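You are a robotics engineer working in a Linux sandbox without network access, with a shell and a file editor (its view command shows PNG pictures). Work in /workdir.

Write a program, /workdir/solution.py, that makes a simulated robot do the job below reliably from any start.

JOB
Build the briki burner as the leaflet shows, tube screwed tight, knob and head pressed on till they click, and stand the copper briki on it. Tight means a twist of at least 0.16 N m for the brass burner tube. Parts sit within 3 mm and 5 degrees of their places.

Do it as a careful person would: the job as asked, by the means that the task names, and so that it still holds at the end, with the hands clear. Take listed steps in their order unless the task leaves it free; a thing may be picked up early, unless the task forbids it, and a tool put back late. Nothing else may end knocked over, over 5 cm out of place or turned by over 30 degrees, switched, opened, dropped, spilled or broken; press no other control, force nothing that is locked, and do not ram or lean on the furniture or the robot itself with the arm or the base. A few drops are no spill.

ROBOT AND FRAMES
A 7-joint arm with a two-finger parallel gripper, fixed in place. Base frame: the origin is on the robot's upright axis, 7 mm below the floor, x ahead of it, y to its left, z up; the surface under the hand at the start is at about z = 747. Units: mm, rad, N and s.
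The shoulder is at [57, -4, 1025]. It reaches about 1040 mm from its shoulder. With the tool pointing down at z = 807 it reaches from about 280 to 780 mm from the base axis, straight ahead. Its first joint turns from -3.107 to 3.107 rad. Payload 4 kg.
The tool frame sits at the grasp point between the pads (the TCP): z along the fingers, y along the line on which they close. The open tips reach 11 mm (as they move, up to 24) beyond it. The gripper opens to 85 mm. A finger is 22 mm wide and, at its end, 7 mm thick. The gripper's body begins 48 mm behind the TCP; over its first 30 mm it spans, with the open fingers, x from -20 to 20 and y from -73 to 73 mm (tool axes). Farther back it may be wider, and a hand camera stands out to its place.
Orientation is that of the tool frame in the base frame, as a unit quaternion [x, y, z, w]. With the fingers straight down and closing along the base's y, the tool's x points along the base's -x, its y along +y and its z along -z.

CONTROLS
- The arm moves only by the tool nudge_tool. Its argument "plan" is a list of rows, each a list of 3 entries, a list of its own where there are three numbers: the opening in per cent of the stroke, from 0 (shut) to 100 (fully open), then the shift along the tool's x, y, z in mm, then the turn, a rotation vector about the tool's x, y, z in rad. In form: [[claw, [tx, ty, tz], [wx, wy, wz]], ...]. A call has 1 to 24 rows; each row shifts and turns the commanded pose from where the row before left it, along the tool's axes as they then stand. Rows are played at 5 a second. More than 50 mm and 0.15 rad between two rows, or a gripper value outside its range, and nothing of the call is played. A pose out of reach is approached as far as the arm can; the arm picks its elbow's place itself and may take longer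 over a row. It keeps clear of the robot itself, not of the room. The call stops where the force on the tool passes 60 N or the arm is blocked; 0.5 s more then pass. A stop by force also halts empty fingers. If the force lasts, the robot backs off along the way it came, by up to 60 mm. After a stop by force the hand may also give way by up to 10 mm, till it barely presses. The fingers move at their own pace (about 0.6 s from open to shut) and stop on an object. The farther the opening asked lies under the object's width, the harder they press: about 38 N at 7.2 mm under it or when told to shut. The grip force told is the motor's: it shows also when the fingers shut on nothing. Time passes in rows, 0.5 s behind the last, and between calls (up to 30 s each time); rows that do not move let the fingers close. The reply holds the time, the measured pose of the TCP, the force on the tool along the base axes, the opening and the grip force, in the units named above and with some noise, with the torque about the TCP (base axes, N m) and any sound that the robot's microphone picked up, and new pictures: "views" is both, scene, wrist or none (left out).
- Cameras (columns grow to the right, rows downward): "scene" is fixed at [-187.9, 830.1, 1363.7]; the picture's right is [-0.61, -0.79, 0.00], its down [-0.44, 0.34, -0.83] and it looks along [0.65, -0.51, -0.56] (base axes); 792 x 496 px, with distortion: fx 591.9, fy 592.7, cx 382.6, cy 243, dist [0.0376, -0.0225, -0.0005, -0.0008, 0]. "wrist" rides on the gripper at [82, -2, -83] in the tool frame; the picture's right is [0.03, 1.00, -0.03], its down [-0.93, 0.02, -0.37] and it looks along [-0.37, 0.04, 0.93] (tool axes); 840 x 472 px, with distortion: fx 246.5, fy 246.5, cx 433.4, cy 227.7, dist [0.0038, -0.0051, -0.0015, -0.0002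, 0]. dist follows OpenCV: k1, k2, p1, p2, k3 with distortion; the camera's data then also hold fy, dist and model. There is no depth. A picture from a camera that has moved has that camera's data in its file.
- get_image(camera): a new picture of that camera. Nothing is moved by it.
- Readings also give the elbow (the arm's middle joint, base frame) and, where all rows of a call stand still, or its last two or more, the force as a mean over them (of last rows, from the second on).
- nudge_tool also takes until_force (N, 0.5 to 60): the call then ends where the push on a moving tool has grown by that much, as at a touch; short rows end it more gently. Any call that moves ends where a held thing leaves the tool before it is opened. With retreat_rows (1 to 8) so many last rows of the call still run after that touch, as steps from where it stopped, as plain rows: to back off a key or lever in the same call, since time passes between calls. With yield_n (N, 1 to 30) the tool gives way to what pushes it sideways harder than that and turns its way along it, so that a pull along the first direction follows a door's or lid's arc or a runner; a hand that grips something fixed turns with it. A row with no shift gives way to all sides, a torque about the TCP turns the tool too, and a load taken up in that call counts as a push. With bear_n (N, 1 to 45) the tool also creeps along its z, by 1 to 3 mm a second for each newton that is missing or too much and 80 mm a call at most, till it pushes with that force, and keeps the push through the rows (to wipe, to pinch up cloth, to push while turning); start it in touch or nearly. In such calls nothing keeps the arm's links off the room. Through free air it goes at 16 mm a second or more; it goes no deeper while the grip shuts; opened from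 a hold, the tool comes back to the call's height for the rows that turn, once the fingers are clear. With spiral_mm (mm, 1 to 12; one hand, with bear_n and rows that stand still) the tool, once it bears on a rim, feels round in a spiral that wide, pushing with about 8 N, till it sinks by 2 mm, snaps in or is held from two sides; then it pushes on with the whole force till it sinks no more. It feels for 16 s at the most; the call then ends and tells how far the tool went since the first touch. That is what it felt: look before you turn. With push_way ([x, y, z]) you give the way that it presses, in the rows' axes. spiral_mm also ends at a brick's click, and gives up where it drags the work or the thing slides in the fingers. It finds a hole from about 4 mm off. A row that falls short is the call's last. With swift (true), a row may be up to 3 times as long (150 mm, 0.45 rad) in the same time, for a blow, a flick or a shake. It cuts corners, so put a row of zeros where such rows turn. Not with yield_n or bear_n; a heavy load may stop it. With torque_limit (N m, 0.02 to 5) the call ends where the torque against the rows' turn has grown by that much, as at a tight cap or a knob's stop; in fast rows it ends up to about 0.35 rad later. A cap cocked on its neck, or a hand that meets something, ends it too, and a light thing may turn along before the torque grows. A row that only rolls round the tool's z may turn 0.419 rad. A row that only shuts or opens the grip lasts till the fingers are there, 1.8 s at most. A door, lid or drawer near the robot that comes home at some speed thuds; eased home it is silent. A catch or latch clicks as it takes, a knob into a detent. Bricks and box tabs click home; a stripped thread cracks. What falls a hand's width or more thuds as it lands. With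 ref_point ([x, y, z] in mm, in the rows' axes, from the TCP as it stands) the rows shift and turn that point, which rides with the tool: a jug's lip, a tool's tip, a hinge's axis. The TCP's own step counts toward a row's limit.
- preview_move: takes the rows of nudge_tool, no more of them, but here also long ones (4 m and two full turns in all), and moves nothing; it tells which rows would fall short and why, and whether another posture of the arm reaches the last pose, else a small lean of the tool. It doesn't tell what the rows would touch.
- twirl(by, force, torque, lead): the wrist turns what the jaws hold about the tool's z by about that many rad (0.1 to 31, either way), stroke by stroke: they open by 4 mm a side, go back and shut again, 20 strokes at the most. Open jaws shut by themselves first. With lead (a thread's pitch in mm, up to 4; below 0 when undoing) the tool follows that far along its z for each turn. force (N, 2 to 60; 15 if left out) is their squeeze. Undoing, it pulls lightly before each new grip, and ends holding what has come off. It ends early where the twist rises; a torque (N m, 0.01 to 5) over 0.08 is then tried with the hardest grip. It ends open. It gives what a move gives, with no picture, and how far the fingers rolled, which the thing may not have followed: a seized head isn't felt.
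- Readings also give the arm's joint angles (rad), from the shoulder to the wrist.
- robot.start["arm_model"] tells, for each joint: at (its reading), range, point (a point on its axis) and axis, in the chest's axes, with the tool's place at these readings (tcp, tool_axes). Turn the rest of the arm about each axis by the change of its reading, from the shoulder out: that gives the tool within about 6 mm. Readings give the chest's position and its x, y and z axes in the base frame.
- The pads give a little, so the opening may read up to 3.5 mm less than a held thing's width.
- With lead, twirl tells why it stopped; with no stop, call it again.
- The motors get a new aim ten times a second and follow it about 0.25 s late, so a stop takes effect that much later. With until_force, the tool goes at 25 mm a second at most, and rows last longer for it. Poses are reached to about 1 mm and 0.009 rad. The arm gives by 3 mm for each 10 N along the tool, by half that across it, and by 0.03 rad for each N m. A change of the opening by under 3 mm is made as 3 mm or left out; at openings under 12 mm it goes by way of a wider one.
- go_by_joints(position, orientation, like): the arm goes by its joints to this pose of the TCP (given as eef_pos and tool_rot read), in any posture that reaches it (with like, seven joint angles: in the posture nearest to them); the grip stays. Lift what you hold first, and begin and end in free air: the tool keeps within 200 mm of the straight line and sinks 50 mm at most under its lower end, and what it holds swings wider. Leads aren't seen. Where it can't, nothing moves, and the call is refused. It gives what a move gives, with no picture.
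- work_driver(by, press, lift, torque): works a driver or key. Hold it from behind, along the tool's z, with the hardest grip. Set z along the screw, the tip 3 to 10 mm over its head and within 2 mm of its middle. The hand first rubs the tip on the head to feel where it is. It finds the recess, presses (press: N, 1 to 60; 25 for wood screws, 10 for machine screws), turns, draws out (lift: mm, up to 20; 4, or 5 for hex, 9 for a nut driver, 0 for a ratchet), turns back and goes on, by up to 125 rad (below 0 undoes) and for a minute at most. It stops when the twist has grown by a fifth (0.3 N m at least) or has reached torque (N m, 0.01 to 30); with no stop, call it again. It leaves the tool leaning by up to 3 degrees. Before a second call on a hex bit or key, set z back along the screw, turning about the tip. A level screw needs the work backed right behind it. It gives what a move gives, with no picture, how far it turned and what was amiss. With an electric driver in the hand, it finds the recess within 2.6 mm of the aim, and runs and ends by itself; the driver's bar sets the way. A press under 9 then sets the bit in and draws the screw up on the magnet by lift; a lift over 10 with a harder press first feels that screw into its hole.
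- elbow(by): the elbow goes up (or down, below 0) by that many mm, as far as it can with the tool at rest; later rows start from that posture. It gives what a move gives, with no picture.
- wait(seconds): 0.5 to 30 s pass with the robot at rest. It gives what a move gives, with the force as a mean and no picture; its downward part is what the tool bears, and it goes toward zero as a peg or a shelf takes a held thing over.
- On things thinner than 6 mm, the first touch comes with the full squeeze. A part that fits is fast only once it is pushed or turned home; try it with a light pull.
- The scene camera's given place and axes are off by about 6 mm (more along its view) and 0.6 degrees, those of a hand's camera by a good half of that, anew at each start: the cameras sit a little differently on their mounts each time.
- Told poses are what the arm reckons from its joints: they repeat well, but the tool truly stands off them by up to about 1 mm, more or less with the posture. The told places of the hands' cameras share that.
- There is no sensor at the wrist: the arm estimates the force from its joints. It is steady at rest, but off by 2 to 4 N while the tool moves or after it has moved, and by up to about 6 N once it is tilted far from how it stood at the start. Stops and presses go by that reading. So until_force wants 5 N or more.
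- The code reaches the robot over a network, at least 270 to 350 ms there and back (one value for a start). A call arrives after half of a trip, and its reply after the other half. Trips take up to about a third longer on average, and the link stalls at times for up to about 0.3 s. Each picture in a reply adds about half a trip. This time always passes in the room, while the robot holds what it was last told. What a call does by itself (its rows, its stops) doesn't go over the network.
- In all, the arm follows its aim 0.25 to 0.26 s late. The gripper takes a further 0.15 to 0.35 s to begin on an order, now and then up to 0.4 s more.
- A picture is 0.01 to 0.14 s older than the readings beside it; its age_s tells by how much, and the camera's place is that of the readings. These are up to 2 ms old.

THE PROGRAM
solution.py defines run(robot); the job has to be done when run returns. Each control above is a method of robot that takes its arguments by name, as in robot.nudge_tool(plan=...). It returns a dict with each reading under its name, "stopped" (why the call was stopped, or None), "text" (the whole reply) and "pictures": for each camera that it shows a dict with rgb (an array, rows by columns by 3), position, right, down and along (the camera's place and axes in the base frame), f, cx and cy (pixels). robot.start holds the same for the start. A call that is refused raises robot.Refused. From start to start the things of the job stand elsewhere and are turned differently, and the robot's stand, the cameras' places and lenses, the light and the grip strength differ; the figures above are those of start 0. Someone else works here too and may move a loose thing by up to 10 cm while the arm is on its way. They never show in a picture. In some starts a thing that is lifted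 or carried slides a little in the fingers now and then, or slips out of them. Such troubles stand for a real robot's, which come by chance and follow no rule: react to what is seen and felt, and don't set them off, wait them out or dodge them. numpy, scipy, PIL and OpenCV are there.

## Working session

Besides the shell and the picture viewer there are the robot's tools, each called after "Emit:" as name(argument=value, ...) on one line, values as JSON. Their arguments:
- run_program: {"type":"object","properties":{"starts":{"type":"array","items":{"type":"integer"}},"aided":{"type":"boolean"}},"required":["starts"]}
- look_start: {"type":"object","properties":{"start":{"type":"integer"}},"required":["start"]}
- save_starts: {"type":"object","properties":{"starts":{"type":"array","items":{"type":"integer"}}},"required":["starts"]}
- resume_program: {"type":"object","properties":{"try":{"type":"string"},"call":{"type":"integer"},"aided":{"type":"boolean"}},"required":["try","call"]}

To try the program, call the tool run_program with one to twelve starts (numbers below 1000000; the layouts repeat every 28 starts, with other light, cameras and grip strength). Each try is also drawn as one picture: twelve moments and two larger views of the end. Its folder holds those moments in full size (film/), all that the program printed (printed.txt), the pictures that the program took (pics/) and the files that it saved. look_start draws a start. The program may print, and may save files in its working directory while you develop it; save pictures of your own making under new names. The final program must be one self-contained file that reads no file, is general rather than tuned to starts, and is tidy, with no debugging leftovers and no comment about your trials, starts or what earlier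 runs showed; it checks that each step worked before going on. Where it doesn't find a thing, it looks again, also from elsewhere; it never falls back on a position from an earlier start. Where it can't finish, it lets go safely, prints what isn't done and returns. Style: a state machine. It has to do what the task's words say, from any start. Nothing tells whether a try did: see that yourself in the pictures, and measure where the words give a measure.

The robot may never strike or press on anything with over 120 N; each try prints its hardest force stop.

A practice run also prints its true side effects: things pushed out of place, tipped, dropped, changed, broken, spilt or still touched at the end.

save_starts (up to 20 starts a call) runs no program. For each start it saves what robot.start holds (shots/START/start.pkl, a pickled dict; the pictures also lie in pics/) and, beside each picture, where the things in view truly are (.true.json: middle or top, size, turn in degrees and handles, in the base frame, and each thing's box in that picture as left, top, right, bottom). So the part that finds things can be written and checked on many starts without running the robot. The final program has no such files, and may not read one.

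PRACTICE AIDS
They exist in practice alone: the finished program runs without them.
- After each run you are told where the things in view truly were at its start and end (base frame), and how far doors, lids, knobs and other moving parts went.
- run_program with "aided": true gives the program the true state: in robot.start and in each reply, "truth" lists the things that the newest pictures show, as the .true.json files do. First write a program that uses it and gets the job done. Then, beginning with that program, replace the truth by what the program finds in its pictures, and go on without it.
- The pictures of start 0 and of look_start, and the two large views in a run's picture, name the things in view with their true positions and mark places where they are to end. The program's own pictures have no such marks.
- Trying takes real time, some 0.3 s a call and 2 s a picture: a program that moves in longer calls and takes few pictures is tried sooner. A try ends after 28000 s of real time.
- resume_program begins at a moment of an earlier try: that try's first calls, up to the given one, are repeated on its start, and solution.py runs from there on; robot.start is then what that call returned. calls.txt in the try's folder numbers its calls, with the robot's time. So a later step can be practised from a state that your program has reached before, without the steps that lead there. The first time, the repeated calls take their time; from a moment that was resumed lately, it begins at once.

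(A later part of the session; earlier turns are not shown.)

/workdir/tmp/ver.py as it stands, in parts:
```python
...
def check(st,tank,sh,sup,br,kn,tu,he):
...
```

Emit:
run_program(starts=[180,181,182,183,184,185,186,187,188,189,190,191])

```text
start 180: the program ran to its end; ended at 730 s after 291 calls; force stops 0; side effects: none; picture: runs/062_start180/film.png
truly, at the start (base frame, mm): blue burner tank middle [563.0, 319.0, 769.0], turned 47.0 degrees; steel wind shield middle [455.0, 488.0, 742.0], turned 5.0 degrees; black pot support middle [727.0, 217.0, 786.0], turned -133.0 degrees; black pot support middle [755.0, 191.0, 786.0], turned -133.0 degrees; black pot support middle [784.0, 164.0, 786.0], turned -133.0 degrees; copper briki middle [641.0, 97.0, 785.0], turned 22.0 degrees; black valve knob middle [460.0, 390.0, 744.0], turned -66.0 degrees; brass burner tube middle [247.0, 453.0, 746.0], turned -62.0 degrees; brass burner head middle [362.0, 426.0, 744.0], turned -13.0 degrees
truly, at the end (base frame, mm): blue burner tank middle [562.0, 317.0, 769.0], turned 47.0 degrees; steel wind shield middle [562.0, 317.0, 842.0], turned -19.0 degrees; black pot support middle [533.0, 344.0, 823.0], turned 137.0 degrees; black pot support middle [599.0, 329.0, 822.0], turned 17.0 degrees; black pot support middle [553.0, 279.0, 822.0], turned -103.0 degrees; copper briki middle [599.0, 329.0, 917.0], turned 17.0 degrees; black valve knob middle [596.0, 285.0, 791.0], turned -35.0 degrees; brass burner tube middle [562.0, 317.0, 821.0], turned 111.0 degrees; brass burner head middle [562.0, 317.0, 847.0], turned -35.0 degrees; briki burner leaflet middle [750.0, 568.0, 857.0], turned -31.0 degrees; small parts block middle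 [744.0, 179.0, 747.0], turned -133.0 degrees
knob: clicked home
tube: turned by 28 rad, to a twist of 0.25 N m
tube: in its place
shield: in its place
head: clicked home
support 1: in its place
support 2: in its place
support 3: in its place
briki: in its place
The burner is built and the briki stands on it.

start 181: the program ran to its end; ended at 724 s after 262 calls; force stops 0; side effects: none; picture: runs/062_start181/film.png
truly, at the start (base frame, mm): blue burner tank middle [463.0, 256.0, 768.0], turned -79.0 degrees; steel wind shield middle [638.0, 350.0, 740.0], turned -30.0 degrees; black pot support middle [749.0, 160.0, 786.0], turned -99.0 degrees; black pot support middle [789.0, 153.0, 786.0], turned -99.0 degrees; black pot support middle [830.0, 146.0, 786.0], turned -99.0 degrees; copper briki middle [588.0, 144.0, 785.0], turned -145.0 degrees; black valve knob middle [484.0, 429.0, 741.0], turned -111.0 degrees; brass burner tube middle [298.0, 441.0, 744.0], turned 156.0 degrees; brass burner head middle [558.0, 473.0, 741.0], turned 89.0 degrees; brass thumb nut middle [161.0, 543.0, 740.0], turned -77.0 degrees; batter sieve middle [304.0, 665.0, 741.0], turned 39.0 degrees; blue trough lid middle [378.0, 626.0, 746.0], turned 35.0 degrees; batter trough middle [251.0, 716.0, 756.0], turned 39.0 degrees; brass thumb nut middle [61.0, 684.0, 740.0], turned -65.0 degrees; brass nozzle middle [28.0, 724.0, 763.0], turned -48.0 degrees; nozzle bar middle [201.0, 778.0, 748.0], turned 39.0 degrees
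truly, at the end (base frame, mm): blue burner tank middle [462.0, 256.0, 768.0], turned -79.0 degrees; steel wind shield middle [463.0, 256.0, 844.0], turned -5.0 degrees; black pot support middle [502.0, 264.0, 824.0], turned 11.0 degrees; black pot support middle [449.0, 217.0, 824.0], turned -110.0 degrees; black pot support middle [436.0, 287.0, 824.0], turned 131.0 degrees; copper briki middle [450.0, 216.0, 924.0], turned -108.0 degrees; black valve knob middle [414.0, 247.0, 791.0], turned -120.0 degrees; brass burner tube middle [462.0, 256.0, 822.0], turned 66.0 degrees; brass burner head middle [462.0, 256.0, 849.0], turned 70.0 degrees
knob: clicked home
tube: turned by 26 rad, to a twist of 0.25 N m
tube: in its place
shield: in its place
head: clicked home
support 1: in its place
support 2: in its place
support 3: in its place
briki: in its place
The burner is built and the briki stands on it.

start 182: the program ran to its end; ended at 625 s after 246 calls; force stops 0; side effects: none; picture: runs/062_start182/film.png
truly, at the start (base frame, mm): blue burner tank middle [403.0, 376.0, 773.0], turned 90.0 degrees; steel wind shield middle [423.0, 553.0, 747.0], turned -71.0 degrees; black pot support middle [755.0, 244.0, 790.0], turned 88.0 degrees; black pot support middle [717.0, 246.0, 790.0], turned 88.0 degrees; black pot support middle [679.0, 247.0, 790.0], turned 88.0 degrees; copper briki middle [613.0, 340.0, 789.0], turned -140.0 degrees; black valve knob middle [260.0, 409.0, 748.0], turned -45.0 degrees; brass burner tube middle [471.0, 229.0, 751.0], turned -105.0 degrees; brass burner head middle [366.0, 228.0, 748.0], turned -103.0 degrees; blue trough lid middle [256.0, 614.0, 754.0], turned 7.0 degrees; brass thumb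 nut middle [33.0, 578.0, 749.0], turned -30.0 degrees; batter sieve middle [143.0, 677.0, 751.0], turned 52.0 degrees; batter trough middle [92.0, 727.0, 763.0], turned 51.0 degrees; brass thumb nut middle [-73.0, 597.0, 749.0], turned 0.0 degrees
truly, at the end (base frame, mm): blue burner tank middle [402.0, 376.0, 773.0], turned 83.0 degrees; steel wind shield middle [403.0, 376.0, 844.0], turned -125.0 degrees; black pot support middle [365.0, 380.0, 825.0], turned 173.0 degrees; black pot support middle [425.0, 406.0, 825.0], turned 53.0 degrees; black pot support middle [417.0, 341.0, 825.0], turned -67.0 degrees; copper briki middle [426.0, 407.0, 918.0], turned 54.0 degrees; black valve knob middle [448.0, 370.0, 794.0], turned -83.0 degrees; brass burner tube middle [402.0, 376.0, 824.0], turned -51.0 degrees; brass burner head middle [402.0, 376.0, 849.0], turned -80.0 degrees
knob: clicked home
tube: turned by 25 rad, to a twist of 0.25 N m
tube: in its place
shield: in its place
head: clicked home
support 1: in its place
support 2: in its place
support 3: in its place
briki: in its place
The burner is built and the briki stands on it.

start 183: the program ran to its end; ended at 895 s after 353 calls; force stops 0; side effects: none; picture: runs/062_start183/film.png
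truly, at the start (base frame, mm): blue burner tank middle [517.0, 441.0, 769.0], turned 98.0 degrees; steel wind shield middle [442.0, 584.0, 741.0], turned -141.0 degrees; black pot support middle [559.0, 150.0, 787.0], turned -25.0 degrees; black pot support middle [576.0, 187.0, 787.0], turned -25.0 degrees; black pot support middle [593.0, 224.0, 787.0], turned -25.0 degrees; copper briki middle [720.0, 296.0, 786.0], turned 55.0 degrees; black valve knob middle [413.0, 296.0, 743.0], turned 156.0 degrees; brass burner tube middle [356.0, 464.0, 745.0], turned 30.0 degrees; brass burner head middle [621.0, 327.0, 743.0], turned -150.0 degrees; brass thumb nut middle [171.0, 622.0, 742.0], turned -58.0 degrees; blue trough lid middle [357.0, 651.0, 748.0], turned 35.0 degrees
truly, at the end (base frame, mm): blue burner tank middle [517.0, 441.0, 769.0], turned 98.0 degrees; steel wind shield middle [517.0, 440.0, 845.0], turned -74.0 degrees; black pot support middle [542.0, 408.0, 825.0], turned -52.0 degrees; black pot support middle [477.0, 435.0, 825.0], turned -172.0 degrees; black pot support middle [533.0, 478.0, 825.0], turned 68.0 degrees; copper briki middle [533.0, 479.0, 924.0], turned 68.0 degrees; black valve knob middle [565.0, 447.0, 792.0], turned 148.0 degrees; brass burner tube middle [517.0, 441.0, 823.0], turned 175.0 degrees; brass burner head middle [517.0, 441.0, 850.0], turned 142.0 degrees
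knob: clicked home
tube: it slipped out of the fingers
tube: turned by 27 rad, to a twist of 0.25 N m
tube: in its place
shield: in its place
head: clicked home
support 1: in its place
support 2: in its place
support 3: in its place
briki: it is no longer where it was seen
briki: in its place
The burner is built and the briki stands on it.

start 184: the program ran to its end; ended at 733 s after 287 calls; force stops 0; side effects: none; picture: runs/062_start184/film.png
truly, at the start (base frame, mm): blue burner tank middle [532.0, 347.0, 770.0], turned 8.0 degrees; steel wind shield middle [496.0, 624.0, 743.0], turned 24.0 degrees; black pot support middle [609.0, 157.0, 788.0], turned -18.0 degrees; black pot support middle [621.0, 195.0, 788.0], turned -18.0 degrees; black pot support middle [633.0, 232.0, 788.0], turned -18.0 degrees; copper briki middle [670.0, 446.0, 787.0], turned 126.0 degrees; black valve knob middle [399.0, 624.0, 745.0], turned -143.0 degrees; brass burner tube middle [453.0, 553.0, 747.0], turned 86.0 degrees; brass burner head middle [355.0, 430.0, 745.0], turned 120.0 degrees; brass thumb nut middle [119.0, 557.0, 744.0], turned -49.0 degrees; blue trough lid middle [303.0, 597.0, 750.0], turned 54.0 degrees; brass thumb nut middle [33.0, 644.0, 744.0], turned -7.0 degrees; batter sieve middle [285.0, 689.0, 746.0], turned 49.0 degrees; batter trough middle [223.0, 730.0, 759.0], turned 49.0 degrees; brass nozzle middle [20.0, 734.0, 766.0], turned -40.0 degrees
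truly, at the end (base frame, mm): blue burner tank middle [532.0, 347.0, 770.0], turned 4.0 degrees; steel wind shield middle [533.0, 347.0, 844.0], turned -3.0 degrees; black pot support middle [567.0, 330.0, 824.0], turned -26.0 degrees; black pot support middle [529.0, 386.0, 824.0], turned 94.0 degrees; black pot support middle [499.0, 325.0, 824.0], turned -146.0 degrees; copper briki middle [567.0, 329.0, 920.0], turned -27.0 degrees; black valve knob middle [535.0, 300.0, 792.0], turned -81.0 degrees; brass burner tube middle [532.0, 347.0, 823.0], turned 74.0 degrees; brass burner head middle [532.0, 347.0, 848.0], turned 93.0 degrees; small parts block middle [636.0, 190.0, 748.0], turned -18.0 degrees
knob: clicked home
tube: turned by 27 rad, to a twist of 0.25 N m
tube: in its place
shield: in its place
head: clicked home
support 1: in its place
support 2: in its place
support 3: in its place
briki: in its place
The burner is built and the briki stands on it.

start 185: the program ran to its end; ended at 663 s after 258 calls; force stops 0; side effects: none; picture: runs/062_start185/film.png
truly, at the start (base frame, mm): blue burner tank middle [557.0, 324.0, 783.0], turned -48.0 degrees; steel wind shield middle [366.0, 391.0, 755.0], turned -169.0 degrees; black pot support middle [672.0, 135.0, 801.0], turned -32.0 degrees; black pot support middle [693.0, 170.0, 801.0], turned -32.0 degrees; black pot support middle [715.0, 205.0, 801.0], turned -32.0 degrees; copper briki middle [809.0, 285.0, 800.0], turned -19.0 degrees; black valve knob middle [558.0, 561.0, 757.0], turned 148.0 degrees; brass burner tube middle [461.0, 477.0, 760.0], turned -44.0 degrees; brass burner head middle [533.0, 179.0, 757.0], turned -109.0 degrees; green coffee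 pack middle [652.0, -337.0, 766.0], turned -21.0 degrees
truly, at the end (base frame, mm): blue burner tank middle [559.0, 321.0, 783.0], turned -67.0 degrees; steel wind shield middle [559.0, 322.0, 860.0], turned -178.0 degrees; black pot support middle [597.0, 337.0, 840.0], turned 23.0 degrees; black pot support middle [554.0, 280.0, 840.0], turned -97.0 degrees; black pot support middle [526.0, 347.0, 840.0], turned 143.0 degrees; copper briki middle [554.0, 279.0, 939.0], turned -97.0 degrees; black valve knob middle [513.0, 302.0, 806.0], turned 110.0 degrees; brass burner tube middle [559.0, 321.0, 838.0], turned -18.0 degrees; brass burner head middle [559.0, 321.0, 865.0], turned -117.0 degrees; small parts block middle [707.0, 162.0, 760.0], turned -31.0 degrees
knob: clicked home
tube: turned by 21 rad, to a twist of 0.26 N m
tube: in its place
shield: in its place
head: clicked home
support 1: in its place
support 2: in its place
support 3: in its place
briki: in its place
The burner is built and the briki stands on it.

start 186: the program ran to its end; ended at 765 s after 290 calls; force stops 1, the hardest at 60 N; side effects: none; picture: runs/062_start186/film.png
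truly, at the start (base frame, mm): blue burner tank middle [483.0, 468.0, 775.0], turned 143.0 degrees; steel wind shield middle [366.0, 320.0, 745.0], turned -164.0 degrees; black pot support middle [424.0, 225.0, 794.0], turned -36.0 degrees; black pot support middle [449.0, 260.0, 794.0], turned -36.0 degrees; black pot support middle [475.0, 295.0, 794.0], turned -36.0 degrees; copper briki middle [611.0, 335.0, 793.0], turned -12.0 degrees; black valve knob middle [349.0, 550.0, 747.0], turned 4.0 degrees; brass burner tube middle [307.0, 425.0, 750.0], turned -100.0 degrees; brass burner head middle [227.0, 491.0, 747.0], turned 164.0 degrees; small parts block middle [463.0, 250.0, 751.0], turned -36.0 degrees; green coffee pack middle [456.0, -262.0, 780.0], turned 9.0 degrees
truly, at the end (base frame, mm): blue burner tank middle [483.0, 468.0, 775.0], turned 143.0 degrees; steel wind shield middle [483.0, 468.0, 855.0], turned 128.0 degrees; black pot support middle [457.0, 433.0, 834.0], turned -127.0 degrees; black pot support middle [466.0, 507.0, 834.0], turned 113.0 degrees; black pot support middle [525.0, 462.0, 834.0], turned -7.0 degrees; copper briki middle [466.0, 508.0, 939.0], turned 112.0 degrees; black valve knob middle [514.0, 509.0, 799.0], turned -4.0 degrees; brass burner tube middle [483.0, 468.0, 832.0], turned -18.0 degrees; brass burner head middle [483.0, 468.0, 860.0], turned 141.0 degrees; briki burner leaflet middle [563.0, 689.0, 862.0], turned -50.0 degrees; small parts block middle [463.0, 250.0, 751.0], turned -36.0 degrees
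knob: clicked home
tube: turned by 29 rad, to a twist of 0.25 N m
tube: in its place
shield: in its place
head: clicked home
support 1: in its place
support 2: in its place
support 3: in its place
briki: it slipped out of the fingers
briki: in its place
The burner is built and the briki stands on it.

start 187: the program ran to its end; ended at 733 s after 365 calls; force stops 0; side effects: none; picture: runs/062_start187/film.png
truly, at the start (base frame, mm): blue burner tank middle [422.0, 443.0, 776.0], turned -85.0 degrees; steel wind shield middle [418.0, 766.0, 749.0], turned 93.0 degrees; black pot support middle [548.0, 335.0, 793.0], turned -76.0 degrees; black pot support middle [586.0, 345.0, 793.0], turned -76.0 degrees; black pot support middle [624.0, 355.0, 793.0], turned -76.0 degrees; copper briki middle [604.0, 516.0, 792.0], turned -52.0 degrees; black valve knob middle [270.0, 516.0, 750.0], turned 77.0 degrees; brass burner tube middle [500.0, 617.0, 753.0], turned 49.0 degrees; brass burner head middle [348.0, 568.0, 750.0], turned -175.0 degrees; green coffee pack middle [561.0, -142.0, 760.0], turned -48.0 degrees; small parts block middle [590.0, 330.0, 754.0], turned -76.0 degrees
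truly, at the end (base frame, mm): blue burner tank middle [421.0, 444.0, 776.0], turned -89.0 degrees; steel wind shield middle [422.0, 444.0, 849.0], turned 93.0 degrees; black pot support middle [401.0, 477.0, 830.0], turned 121.0 degrees; black pot support middle [403.0, 409.0, 830.0], turned -119.0 degrees; black pot support middle [461.0, 444.0, 830.0], turned 1.0 degrees; copper briki middle [402.0, 408.0, 925.0], turned -118.0 degrees; black valve knob middle [374.0, 443.0, 798.0], turned 75.0 degrees; brass burner tube middle [421.0, 444.0, 828.0], turned -35.0 degrees; brass burner head middle [421.0, 444.0, 854.0], turned 155.0 degrees; small parts block middle [589.0, 330.0, 754.0], turned -76.0 degrees
knob: clicked home
tube: there is no clear way for the hand
tube: turned by 22 rad, to a twist of 0.25 N m
tube: in its place
shield: in its place
head: clicked home
support 1: in its place
support 2: in its place
support 3: in its place
briki: in its place
The burner is built and the briki stands on it.

start 188: the program ran to its end; ended at 718 s after 275 calls; force stops 0; side effects: none; picture: runs/062_start188/film.png
truly, at the start (base frame, mm): blue burner tank middle [562.0, 449.0, 772.0], turned -68.0 degrees; steel wind shield middle [432.0, 557.0, 743.0], turned 59.0 degrees; black pot support middle [494.0, 170.0, 790.0], turned -34.0 degrees; black pot support middle [518.0, 205.0, 790.0], turned -34.0 degrees; black pot support middle [542.0, 240.0, 790.0], turned -34.0 degrees; copper briki middle [724.0, 313.0, 789.0], turned -31.0 degrees; black valve knob middle [499.0, 315.0, 744.0], turned -101.0 degrees; brass burner tube middle [368.0, 678.0, 747.0], turned 71.0 degrees; brass burner head middle [292.0, 348.0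, 744.0], turned -83.0 degrees; small parts block middle [532.0, 195.0, 748.0], turned -34.0 degrees; tumbler middle [656.0, 119.0, 780.0], turned 69.0 degrees
truly, at the end (base frame, mm): blue burner tank middle [562.0, 449.0, 772.0], turned -68.0 degrees; steel wind shield middle [562.0, 450.0, 851.0], turned 0.0 degrees; black pot support middle [528.0, 476.0, 830.0], turned 142.0 degrees; black pot support middle [555.0, 408.0, 830.0], turned -98.0 degrees; copper briki middle [555.0, 405.0, 933.0], turned -98.0 degrees; black valve knob middle [515.0, 431.0, 795.0], turned -140.0 degrees; brass burner tube middle [562.0, 449.0, 828.0], turned 7.0 degrees; brass burner head middle [562.0, 449.0, 857.0], turned -85.0 degrees; pepper mill middle [276.0, 496.0, 824.0], turned -173.0 degrees; briki burner leaflet middle [729.0, 591.0, 858.0], turned -39.0 degrees; small parts block middle [531.0, 194.0, 748.0], turned -34.0 degrees
knob: clicked home
tube: turned by 29 rad, to a twist of 0.25 N m
tube: in its place
shield: in its place
head: clicked home
support 1: in its place
support 2: in its place
support 3: in its place
briki: in its place
The burner is built and the briki stands on it.

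start 189: the program ran to its end; ended at 649 s after 246 calls; force stops 0; side effects: none; picture: runs/062_start189/film.png
truly, at the start (base frame, mm): blue burner tank middle [542.0, 403.0, 771.0], turned 61.0 degrees; steel wind shield middle [431.0, 263.0, 742.0], turned 116.0 degrees; black pot support middle [445.0, 160.0, 790.0], turned -46.0 degrees; black pot support middle [475.0, 190.0, 790.0], turned -46.0 degrees; black pot support middle [506.0, 219.0, 790.0], turned -46.0 degrees; copper briki middle [665.0, 254.0, 788.0], turned 113.0 degrees; black valve knob middle [349.0, 368.0, 743.0], turned -22.0 degrees; brass burner tube middle [330.0, 542.0, 746.0], turned -39.0 degrees; brass burner head middle [427.0, 558.0, 743.0], turned 134.0 degrees; small parts block middle [487.0, 177.0, 747.0], turned -46.0 degrees
truly, at the end (base frame, mm): blue burner tank middle [542.0, 403.0, 771.0], turned 61.0 degrees; steel wind shield middle [543.0, 403.0, 851.0], turned 54.0 degrees; black pot support middle [543.0, 360.0, 829.0], turned -89.0 degrees; black pot support middle [504.0, 423.0, 829.0], turned 151.0 degrees; black pot support middle [579.0, 425.0, 829.0], turned 31.0 degrees; copper briki middle [580.0, 424.0, 933.0], turned 31.0 degrees; black valve knob middle [587.0, 378.0, 795.0], turned -42.0 degrees; brass burner tube middle [542.0, 403.0, 828.0], turned -139.0 degrees; brass burner head middle [542.0, 403.0, 855.0], turned 119.0 degrees; briki burner leaflet middle [739.0, 586.0, 865.0], turned -48.0 degrees; small parts block middle [487.0, 177.0, 747.0], turned -46.0 degrees
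knob: clicked home
tube: turned by 26 rad, to a twist of 0.25 N m
tube: in its place
shield: in its place
head: clicked home
support 1: in its place
support 2: in its place
support 3: in its place
briki: in its place
The burner is built and the briki stands on it.

start 190: the program ran to its end; ended at 704 s after 267 calls; force stops 0; side effects: none; picture: runs/062_start190/film.png
truly, at the start (base frame, mm): blue burner tank middle [459.0, 175.0, 780.0], turned -154.0 degrees; steel wind shield middle [524.0, 431.0, 751.0], turned 82.0 degrees; black pot support middle [605.0, 46.0, 798.0], turned -46.0 degrees; black pot support middle [635.0, 75.0, 798.0], turned -46.0 degrees; black pot support middle [666.0, 105.0, 798.0], turned -46.0 degrees; copper briki middle [735.0, 179.0, 797.0], turned 139.0 degrees; black valve knob middle [656.0, 280.0, 752.0], turned 125.0 degrees; brass burner tube middle [525.0, 308.0, 755.0], turned -62.0 degrees; brass burner head middle [537.0, 19.0, 752.0], turned 46.0 degrees; small parts block middle [647.0, 63.0, 756.0], turned -46.0 degrees; green coffee pack middle [559.0, -387.0, 767.0], turned 8.0 degrees
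truly, at the end (base frame, mm): blue burner tank middle [459.0, 174.0, 780.0], turned -154.0 degrees; steel wind shield middle [459.0, 174.0, 859.0], turned 47.0 degrees; black pot support middle [415.0, 177.0, 838.0], turned 176.0 degrees; black pot support middle [478.0, 135.0, 838.0], turned -64.0 degrees; black pot support middle [484.0, 211.0, 838.0], turned 56.0 degrees; copper briki middle [416.0, 179.0, 941.0], turned 175.0 degrees; black valve knob middle [437.0, 220.0, 803.0], turned 74.0 degrees; brass burner tube middle [459.0, 174.0, 836.0], turned -164.0 degrees; brass burner head middle [459.0, 174.0, 864.0], turned -169.0 degrees; small parts block middle [645.0, 62.0, 756.0], turned -46.0 degrees
knob: clicked home
tube: turned by 24 rad, to a twist of 0.25 N m
tube: in its place
shield: in its place
head: clicked home
support 1: in its place
support 2: in its place
support 3: in its place
briki: it slipped out of the fingers
briki: in its place
The burner is built and the briki stands on it.

start 191: the program ran to its end; ended at 695 s after 285 calls; force stops 0; side effects: none; picture: runs/062_start191/film.png
truly, at the start (base frame, mm): blue burner tank middle [555.0, 347.0, 780.0], turned 60.0 degrees; steel wind shield middle [272.0, 463.0, 750.0], turned 137.0 degrees; black pot support middle [721.0, 244.0, 799.0], turned -174.0 degrees; black pot support middle [726.0, 201.0, 799.0], turned -174.0 degrees; black pot support middle [730.0, 158.0, 799.0], turned -174.0 degrees; copper briki middle [566.0, 153.0, 798.0], turned 54.0 degrees; black valve knob middle [393.0, 348.0, 752.0], turned -44.0 degrees; brass burner tube middle [381.0, 529.0, 755.0], turned 92.0 degrees; brass burner head middle [334.0, 374.0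, 752.0], turned -34.0 degrees
truly, at the end (base frame, mm): blue burner tank middle [555.0, 347.0, 780.0], turned 60.0 degrees; steel wind shield middle [555.0, 348.0, 860.0], turned 106.0 degrees; black pot support middle [517.0, 368.0, 839.0], turned 150.0 degrees; black pot support middle [555.0, 304.0, 839.0], turned -90.0 degrees; black pot support middle [592.0, 369.0, 839.0], turned 30.0 degrees; copper briki middle [594.0, 370.0, 944.0], turned 30.0 degrees; black valve knob middle [600.0, 321.0, 804.0], turned 1.0 degrees; brass burner tube middle [555.0, 347.0, 837.0], turned 99.0 degrees; brass burner head middle [555.0, 347.0, 865.0], turned -65.0 degrees; small parts block middle [708.0, 199.0, 756.0], turned -174.0 degrees
knob: clicked home
tube: turned by 20 rad, to a twist of 0.25 N m
tube: in its place
shield: in its place
head: clicked home
support 1: in its place
support 2: in its place
support 3: in its place
briki: in its place
The burner is built and the briki stands on it.
```

```bash
cd /workdir; cat tmp/ver.py; cat tmp/last.py; cat tmp/un.py; ls runs/062_start186; grep -n -i "force\|stop" runs/062_start186/calls.txt | grep -v until_force | head
```

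```text
# rows: start, tank(x,y,z,yaw), z of knob at start, z of support at start, then end places
import numpy as np,sys
def hd(a): a=np.radians(a); return np.array([np.cos(a),np.sin(a)])
def check(st,tank,sh,sup,br,kn,tu,he):
    t=np.array(tank[:2]);s=(br[2]-tank[2])/160.5
    if sup: s=np.mean([np.linalg.norm(np.array(q[:2])-t) for q in sup])/43.15*.3+s*.7
    o='%d s%.2f'%(st,s)
    def f(n,p,xy,z,yaw=None):
        if p is None: return ' %s --'%n
        r=' %s %.1f/%+.1f'%(n,np.linalg.norm(np.array(p[:2])-t-s*xy),p[2]-tank[2]-s*(z-37.5))
        return r+('' if yaw is None else '/%+dd'%((p[3]-yaw+180)%360-180))
    y=tank[3];O=np.zeros(2)
    o+=f('knob',kn,50.5*hd(y-90),60.3)+f('tube',tu,O,92.7)+f('shield',sh,O,116.6)+f('head',he,O,121)
    for q in sup:
        a=min((y-30,y+90,y-150),key=lambda a:abs((q[3]-a+180)%360-180));o+=f('sup',q,43.15*hd(a),95,a)
    print(o+f('briki',br,43.8*hd(y-30),198,y-30))
import sys,glob,cv2,numpy as np
# last.py run start,start k1,k2..
rows=[]
for s in sys.argv[2].split(','):
    P=sorted(glob.glob('/workdir/runs/%s_start%s/pics/*wrist.png'%(sys.argv[1],s)));r=[]
    for k in sys.argv[3].split(','):
        im=cv2.resize(cv2.imread(P[int(k)]),(630,354),interpolation=cv2.INTER_AREA);cv2.putText(im,s+' '+P[int(k)].split('/')[-1][:3],(5,20),0,.7,(0,255,255),2);r.append(im)
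    rows+=r
while len(rows)%3: rows.append(rows[0]*0)
cv2.imwrite('/workdir/tmp/a.jpg',np.vstack([np.hstack(rows[i:i+3]) for i in range(0,len(rows),3)]))
# views from an unaided run's pics folder
from dv import *
import pickle
def views_of(run,mount,n=None,opening=85):
    st=pickle.load(open('/workdir/shots/%s/start.pkl'%run.split('start')[1],'rb'))
    cam=lambda p:Pose(p['position'],np.column_stack([p[k] for k in ('right','down','along')]))
    t=cam(st['pictures']['wrist']).inverse()@Pose(st['eef_pos'],Rotation.from_quat(st['tool_rot']).as_matrix());V=[]
    for f in sorted(glob.glob('/workdir/runs/%s/pics/*wrist.png'%run))[1:][:n]:
        p=json.load(open(f[:-3]+'json'))|{'rgb':cv2.imread(f)[:,:,::-1]};V.append(View(p,mount,cam(p)@t,opening))
    return V
def survey_of(run,mount):
    if glob.glob('/workdir/runs/%s/log.pkl'%run):
        P=pics(load(run));return [mkview(P[k][1],P[k][2],mount) for k in range(1,7)]
    return views_of(run,mount,6)
calls.txt
film
film.png
pics
printed.txt
solution.py
```

View /workdir/runs/062_start188/film.png

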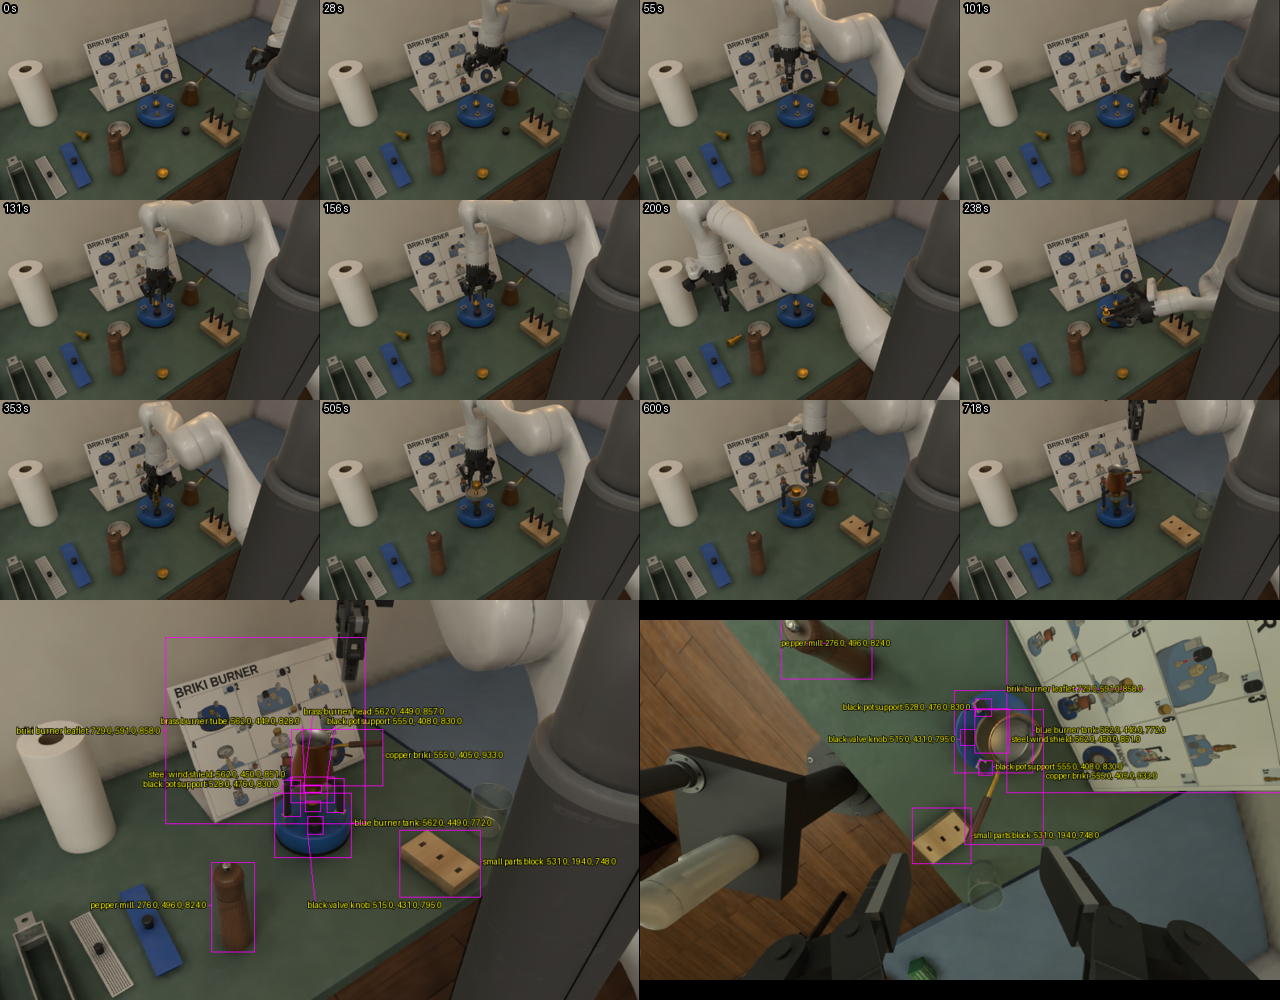

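```bash
cd /workdir/tmp; cat > v62.py <<'E'
from ver import check
check(180,(562,317,769,47),(562,317,842),[(533,344,823,137),(599,329,822,17),(553,279,822,-103)],(599,329,917,17),(596,285,791),(562,317,821),(562,317,847))
check(181,(462,256,768,-79),(463,256,844),[(502,264,824,11),(449,217,824,-110),(436,287,824,131)],(450,216,924,-108),(414,247,791),(462,256,822),(462,256,849))
check(182,(402,376,773,83),(403,376,844),[(365,380,825,173),(425,406,825,53),(417,341,825,-67)],(426,407,918,54),(448,370,794),(402,376,824),(402,376,849))
check(183,(517,441,769,98),(517,440,845),[(542,408,825,-52),(477,435,825,-172),(533,478,825,68)],(533,479,924,68),(565,447,792),(517,441,823),(517,441,850))
check(184,(532,347,770,4),(533,347,844),[(567,330,824,-26),(529,386,824,94),(499,325,824,-146)],(567,329,920,-27),(535,300,792),(532,347,823),(532,347,848))
check(185,(559,321,783,-67),(559,322,860),[(597,337,840,23),(554,280,840,-97),(526,347,840,143)],(554,279,939,-97),(513,302,806),(559,321,838),(559,321,865))
check(186,(483,468,775,143),(483,468,855),[(457,433,834,-127),(466,507,834,113),(525,462,834,-7)],(466,508,939,112),(514,509,799),(483,468,832),(483,468,860))
check(187,(421,444,776,-89),(422,444,849),[(401,477,830,121),(403,409,830,-119),(461,444,830,1)],(402,408,925,-118),(374,443,798),(421,444,828),(421,444,854))
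check(188,(562,449,772,-68),(562,450,851),[(528,476,830,142),(555,408,830,-98)],(555,405,933,-98),(515,431,795),(562,449,828),(562,449,857))
check(189,(542,403,771,61),(543,403,851),[(543,360,829,-89),(504,423,829,151),(579,425,829,31)],(580,424,933,31),(587,378,795),(542,403,828),(542,403,855))
check(190,(459,174,780,-154),(459,174,859),[(415,177,838,176),(478,135,838,-64),(484,211,838,56)],(416,179,941,175),(437,220,803),(459,174,836),(459,174,864))
check(191,(555,347,780,60),(555,348,860),[(517,368,839,150),(555,304,839,-90),(592,369,839,30)],(594,370,944,30),(600,321,804),(555,347,837),(555,347,865))
E
python3 v62.py; python3 last.py 062 188 -12,-11,-10,-9,-8,-2; grep -n -i "60 N\|passed\|blocked" ../runs/062_start186/calls.txt | head; head -c 1200 ../runs/062_start186/calls.txt
```

```text
180 s0.92 knob 0.4/+1.1 tube 0.0/+1.3 shield 0.0/+0.4 head 0.0/+1.4 sup 0.0/+1.2/+0d sup 1.0/+0.2/+0d sup 0.6/+0.2/+0d briki 1.5/+0.7/+0d
181 s0.96 knob 0.4/+1.0 tube 0.0/+0.8 shield 1.0/-0.2 head 0.0/+0.5 sup 0.8/+0.6/+0d sup 0.6/+0.6/-1d sup 1.3/+0.6/+0d briki 1.7/+1.3/+1d
182 s0.89 knob 1.3/+0.6 tube 0.0/+1.6 shield 1.0/+0.2 head 0.0/+1.3 sup 1.5/+0.6/+0d sup 0.9/+0.6/+0d sup 0.5/+0.6/+0d briki 0.5/+1.4/+1d
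183 s0.96 knob 0.7/+1.1 tube 0.0/+1.1 shield 1.0/+0.1 head 0.0/+0.9 sup 0.6/+0.9/+0d sup 1.0/+0.9/+0d sup 1.5/+0.9/+0d briki 1.0/+1.1/+0d
184 s0.93 knob 0.4/+0.9 tube 0.0/+1.8 shield 1.0/+0.7 head 0.0/+0.6 sup 1.1/+0.7/+0d sup 0.9/+0.7/+0d sup 0.4/+0.7/+0d briki 1.5/+1.2/-1d
185 s0.97 knob 1.0/+0.9 tube 0.0/+1.5 shield 1.0/+0.4 head 0.0/+1.1 sup 0.6/+1.3/+0d sup 0.5/+1.3/+0d sup 0.9/+1.3/+0d briki 0.2/+0.5/+0d
186 s1.01 knob 0.2/+0.9 tube 0.0/+1.1 shield 0.0/-0.1 head 0.0/+0.4 sup 0.3/+0.7/+0d sup 1.2/+0.7/+0d sup 1.5/+0.7/+0d briki 0.9/+1.4/-1d
187 s0.92 knob 0.4/+1.0 tube 0.0/+1.0 shield 1.0/-0.0 head 0.0/+0.9 sup 1.3/+0.9/+0d sup 1.3/+0.9/+0d sup 0.7/+0.9/+0d briki 0.9/+0.8/+1d
188 s1.00 knob 0.9/+0.3 tube 0.0/+0.9 shield 1.0/+0.1 head 0.0/+1.7 sup 0.5/+0.6/+0d sup 1.9/+0.6/+0d briki 1.2/+0.9/+0d
189 s1.01 knob 0.7/+1.1 tube 0.0/+1.5 shield 1.0/+0.5 head 0.0/+0.0 sup 0.5/+0.2/+0d sup 1.0/+0.2/+0d sup 0.4/+0.2/+0d briki 1.7/+0.6/+0d
190 s1.01 knob 0.4/+0.0 tube 0.0/+0.3 shield 0.0/-0.8 head 0.0/-0.2 sup 0.6/+0.0/+0d sup 0.1/+0.0/+0d sup 1.1/+0.0/+0d briki 2.2/-0.8/-1d
191 s1.02 knob 0.7/+0.9 tube 0.0/+1.0 shield 1.0/-0.3 head 0.0/+0.2 sup 0.9/+0.6/+0d sup 0.8/+0.6/+0d sup 0.9/+0.6/+0d briki 0.9/+1.0/+0d
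1 1.4 s nudge_tool
2 10.4 s go_by_joints
3 10.8 s get_image
4 13.3 s go_by_joints
5 13.7 s get_image
6 15.9 s go_by_joints
7 16.2 s get_image
8 18.8 s go_by_joints
9 19.2 s get_image
10 21.9 s go_by_joints
11 22.3 s get_image
12 24.3 s go_by_joints
13 24.7 s get_image
14 29.8 s nudge_tool
15 30.3 s get_image
16 32.5 s nudge_tool
17 32.9 s get_image
18 39.8 s go_by_joints
19 40.3 s get_image
20 47.4 s go_by_joints
21 48.0 s get_image
22 49.5 s nudge_tool
23 56.4 s go_by_joints
24 58.0 s nudge_tool
25 58.5 s get_image
26 61.9 s nudge_tool
27 65.4 s go_by_joints
28 67.1 s nudge_tool
29 70.0 s nudge_tool
30 71.7 s nudge_tool
31 90.0 s nudge_tool
32 94.6 s go_by_joints
33 95.2 s get_image
34 96.9 s nudge_tool
35 97.2 s get_image
36 98.7 s nudge_tool
37 102.0 s nudge_tool
38 104.2 s nudge_tool
39 105.9 s nudge_tool
40 108.6 s nudge_tool
41 109.1 s get_image
42 112.3 s nudge_tool
43 112.9 s get_image
44 114.7 s nudge_tool
45 117.2 s nudge_tool
46 118.6 s nudge_tool
47 120.0 s nudge_tool
48 121.3 s nudge_tool
49 122.6 s nudge_tool
50 123.9 s nudge_tool
51 125.2 s nudge_tool
52 126.5 s nudge_tool
53 127.8 s nudge_tool
54 129.4 s nudge_tool
55 131.3 s nudge_tool
56 131.7 s get_image
57 133.8
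```

View /workdir/runs/062_start186/film.png

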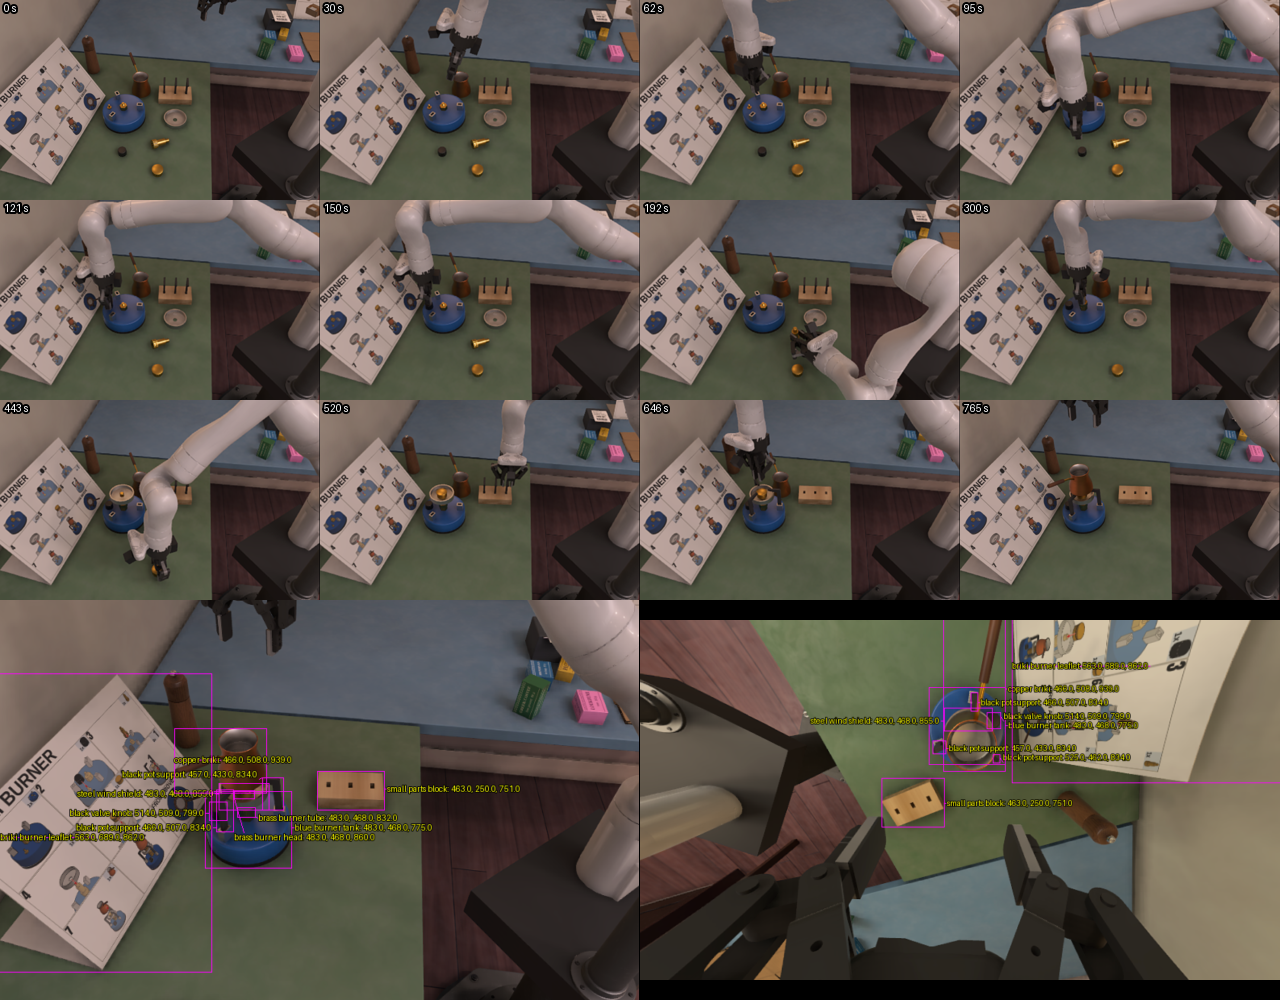

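View /workdir/tmp/a.jpg

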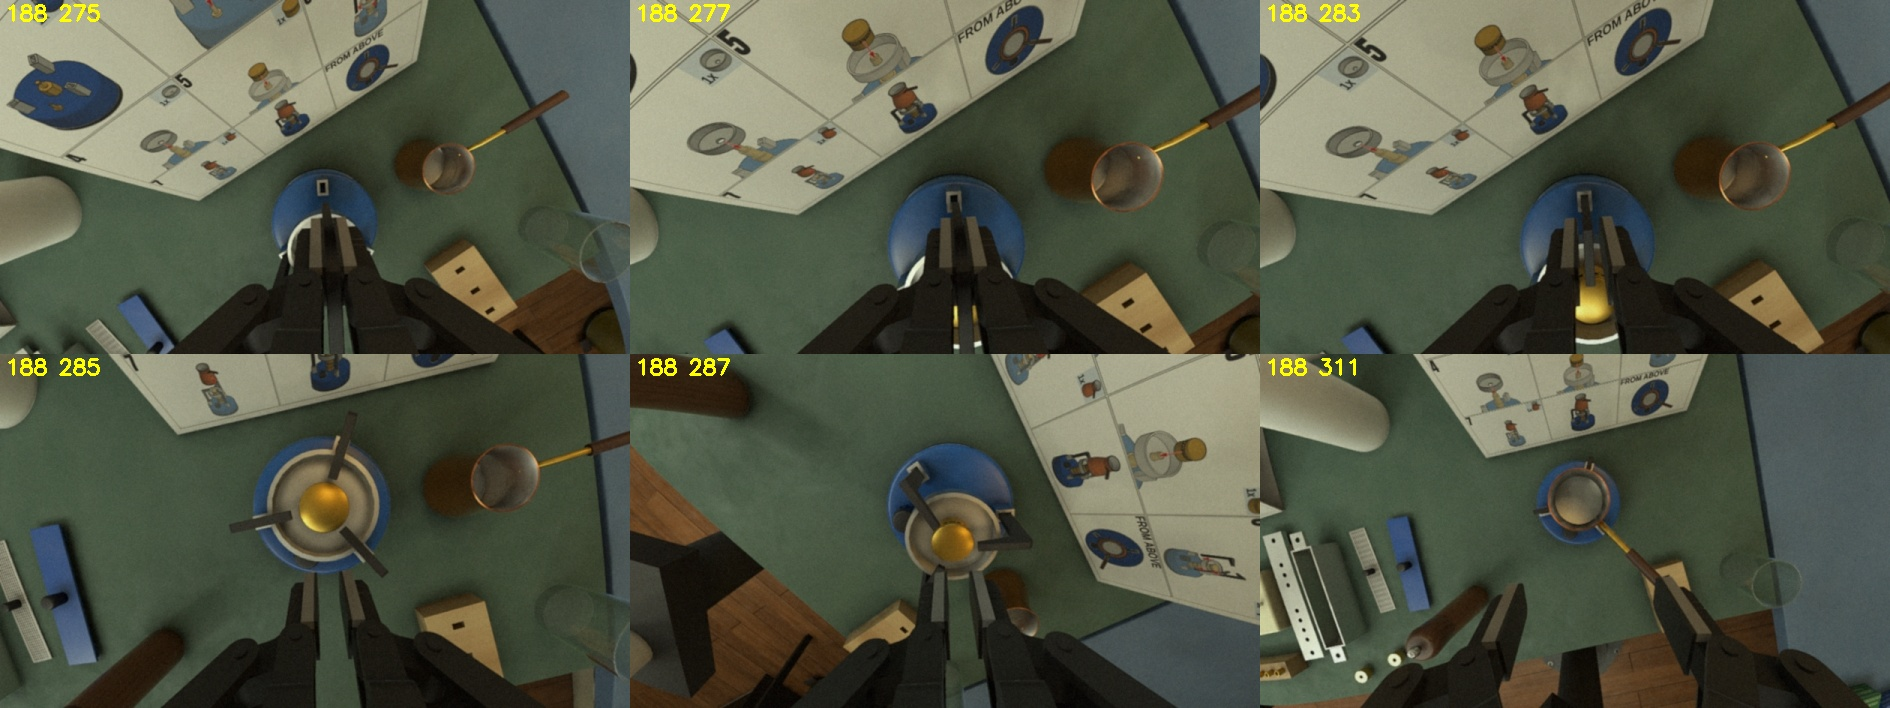

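```bash
cd /workdir; awk 'NF>4' runs/062_start186/calls.txt | head -20; sed -n '135,200p' runs/062_start186/calls.txt | tr '\n' ';'
```

```text
135 430.4 s get_image;136 432.5 s nudge_tool;137 435.6 s nudge_tool;138 436.0 s get_image;139 437.9 s nudge_tool;140 438.3 s get_image;141 439.6 s nudge_tool;142 443.0 s nudge_tool;143 445.4 s nudge_tool;144 447.0 s nudge_tool;145 448.9 s nudge_tool;146 451.6 s go_by_joints;147 452.0 s get_image;148 453.5 s nudge_tool;149 454.9 s nudge_tool;150 457.6 s nudge_tool;151 458.9 s nudge_tool;152 460.2 s nudge_tool;153 461.6 s nudge_tool;154 462.9 s nudge_tool;155 464.2 s nudge_tool;156 467.1 s nudge_tool;157 469.1 s nudge_tool;158 470.2 s nudge_tool;159 470.6 s get_image;160 472.5 s nudge_tool;161 473.6 s nudge_tool;162 477.0 s nudge_tool;163 478.3 s nudge_tool;164 479.5 s nudge_tool;165 480.8 s nudge_tool;166 482.1 s nudge_tool;167 483.4 s nudge_tool;168 484.8 s nudge_tool;169 486.1 s nudge_tool;170 487.4 s nudge_tool;171 488.8 s nudge_tool;172 490.1 s nudge_tool;173 491.5 s nudge_tool;174 492.7 s nudge_tool;175 494.0 s nudge_tool;176 495.3 s nudge_tool;177 496.6 s nudge_tool;178 497.9 s nudge_tool;179 499.1 s nudge_tool;180 500.4 s nudge_tool;181 501.7 s nudge_tool;182 503.6 s nudge_tool;183 504.0 s get_image;184 506.3 s nudge_tool;185 512.7 s go_by_joints;186 513.2 s get_image;187 514.9 s nudge_tool;188 515.4 s get_image;189 516.8 s nudge_tool;190 520.1 s nudge_tool;191 521.8 s nudge_tool;192 523.5 s nudge_tool;193 525.2 s nudge_tool;194 531.6 s go_by_joints;195 532.0 s get_image;196 535.9 s nudge_tool;197 536.3 s get_image;198 538.3 s nudge_tool;199 540.8 s nudge_tool;200 546.5 s nudge_tool;
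```

```bash
cd /workdir; cmp solution.py runs/062_start191/solution.py && cmp solution.py keep/solution062.py && echo same; python3 -m py_compile solution.py && echo compiles; grep -n -E "dbg|open\(|pickle|truth|imwrite|imread" solution.py; grep -h -v -E "in its place|clicked home|turned by|is built" runs/062_start*/printed.txt | sort | uniq -c
```

```text
same
compiles
      1 briki: it is no longer where it was seen
      2 briki: it slipped out of the fingers
      1 tube: it slipped out of the fingers
      1 tube: there is no clear way for the hand
```

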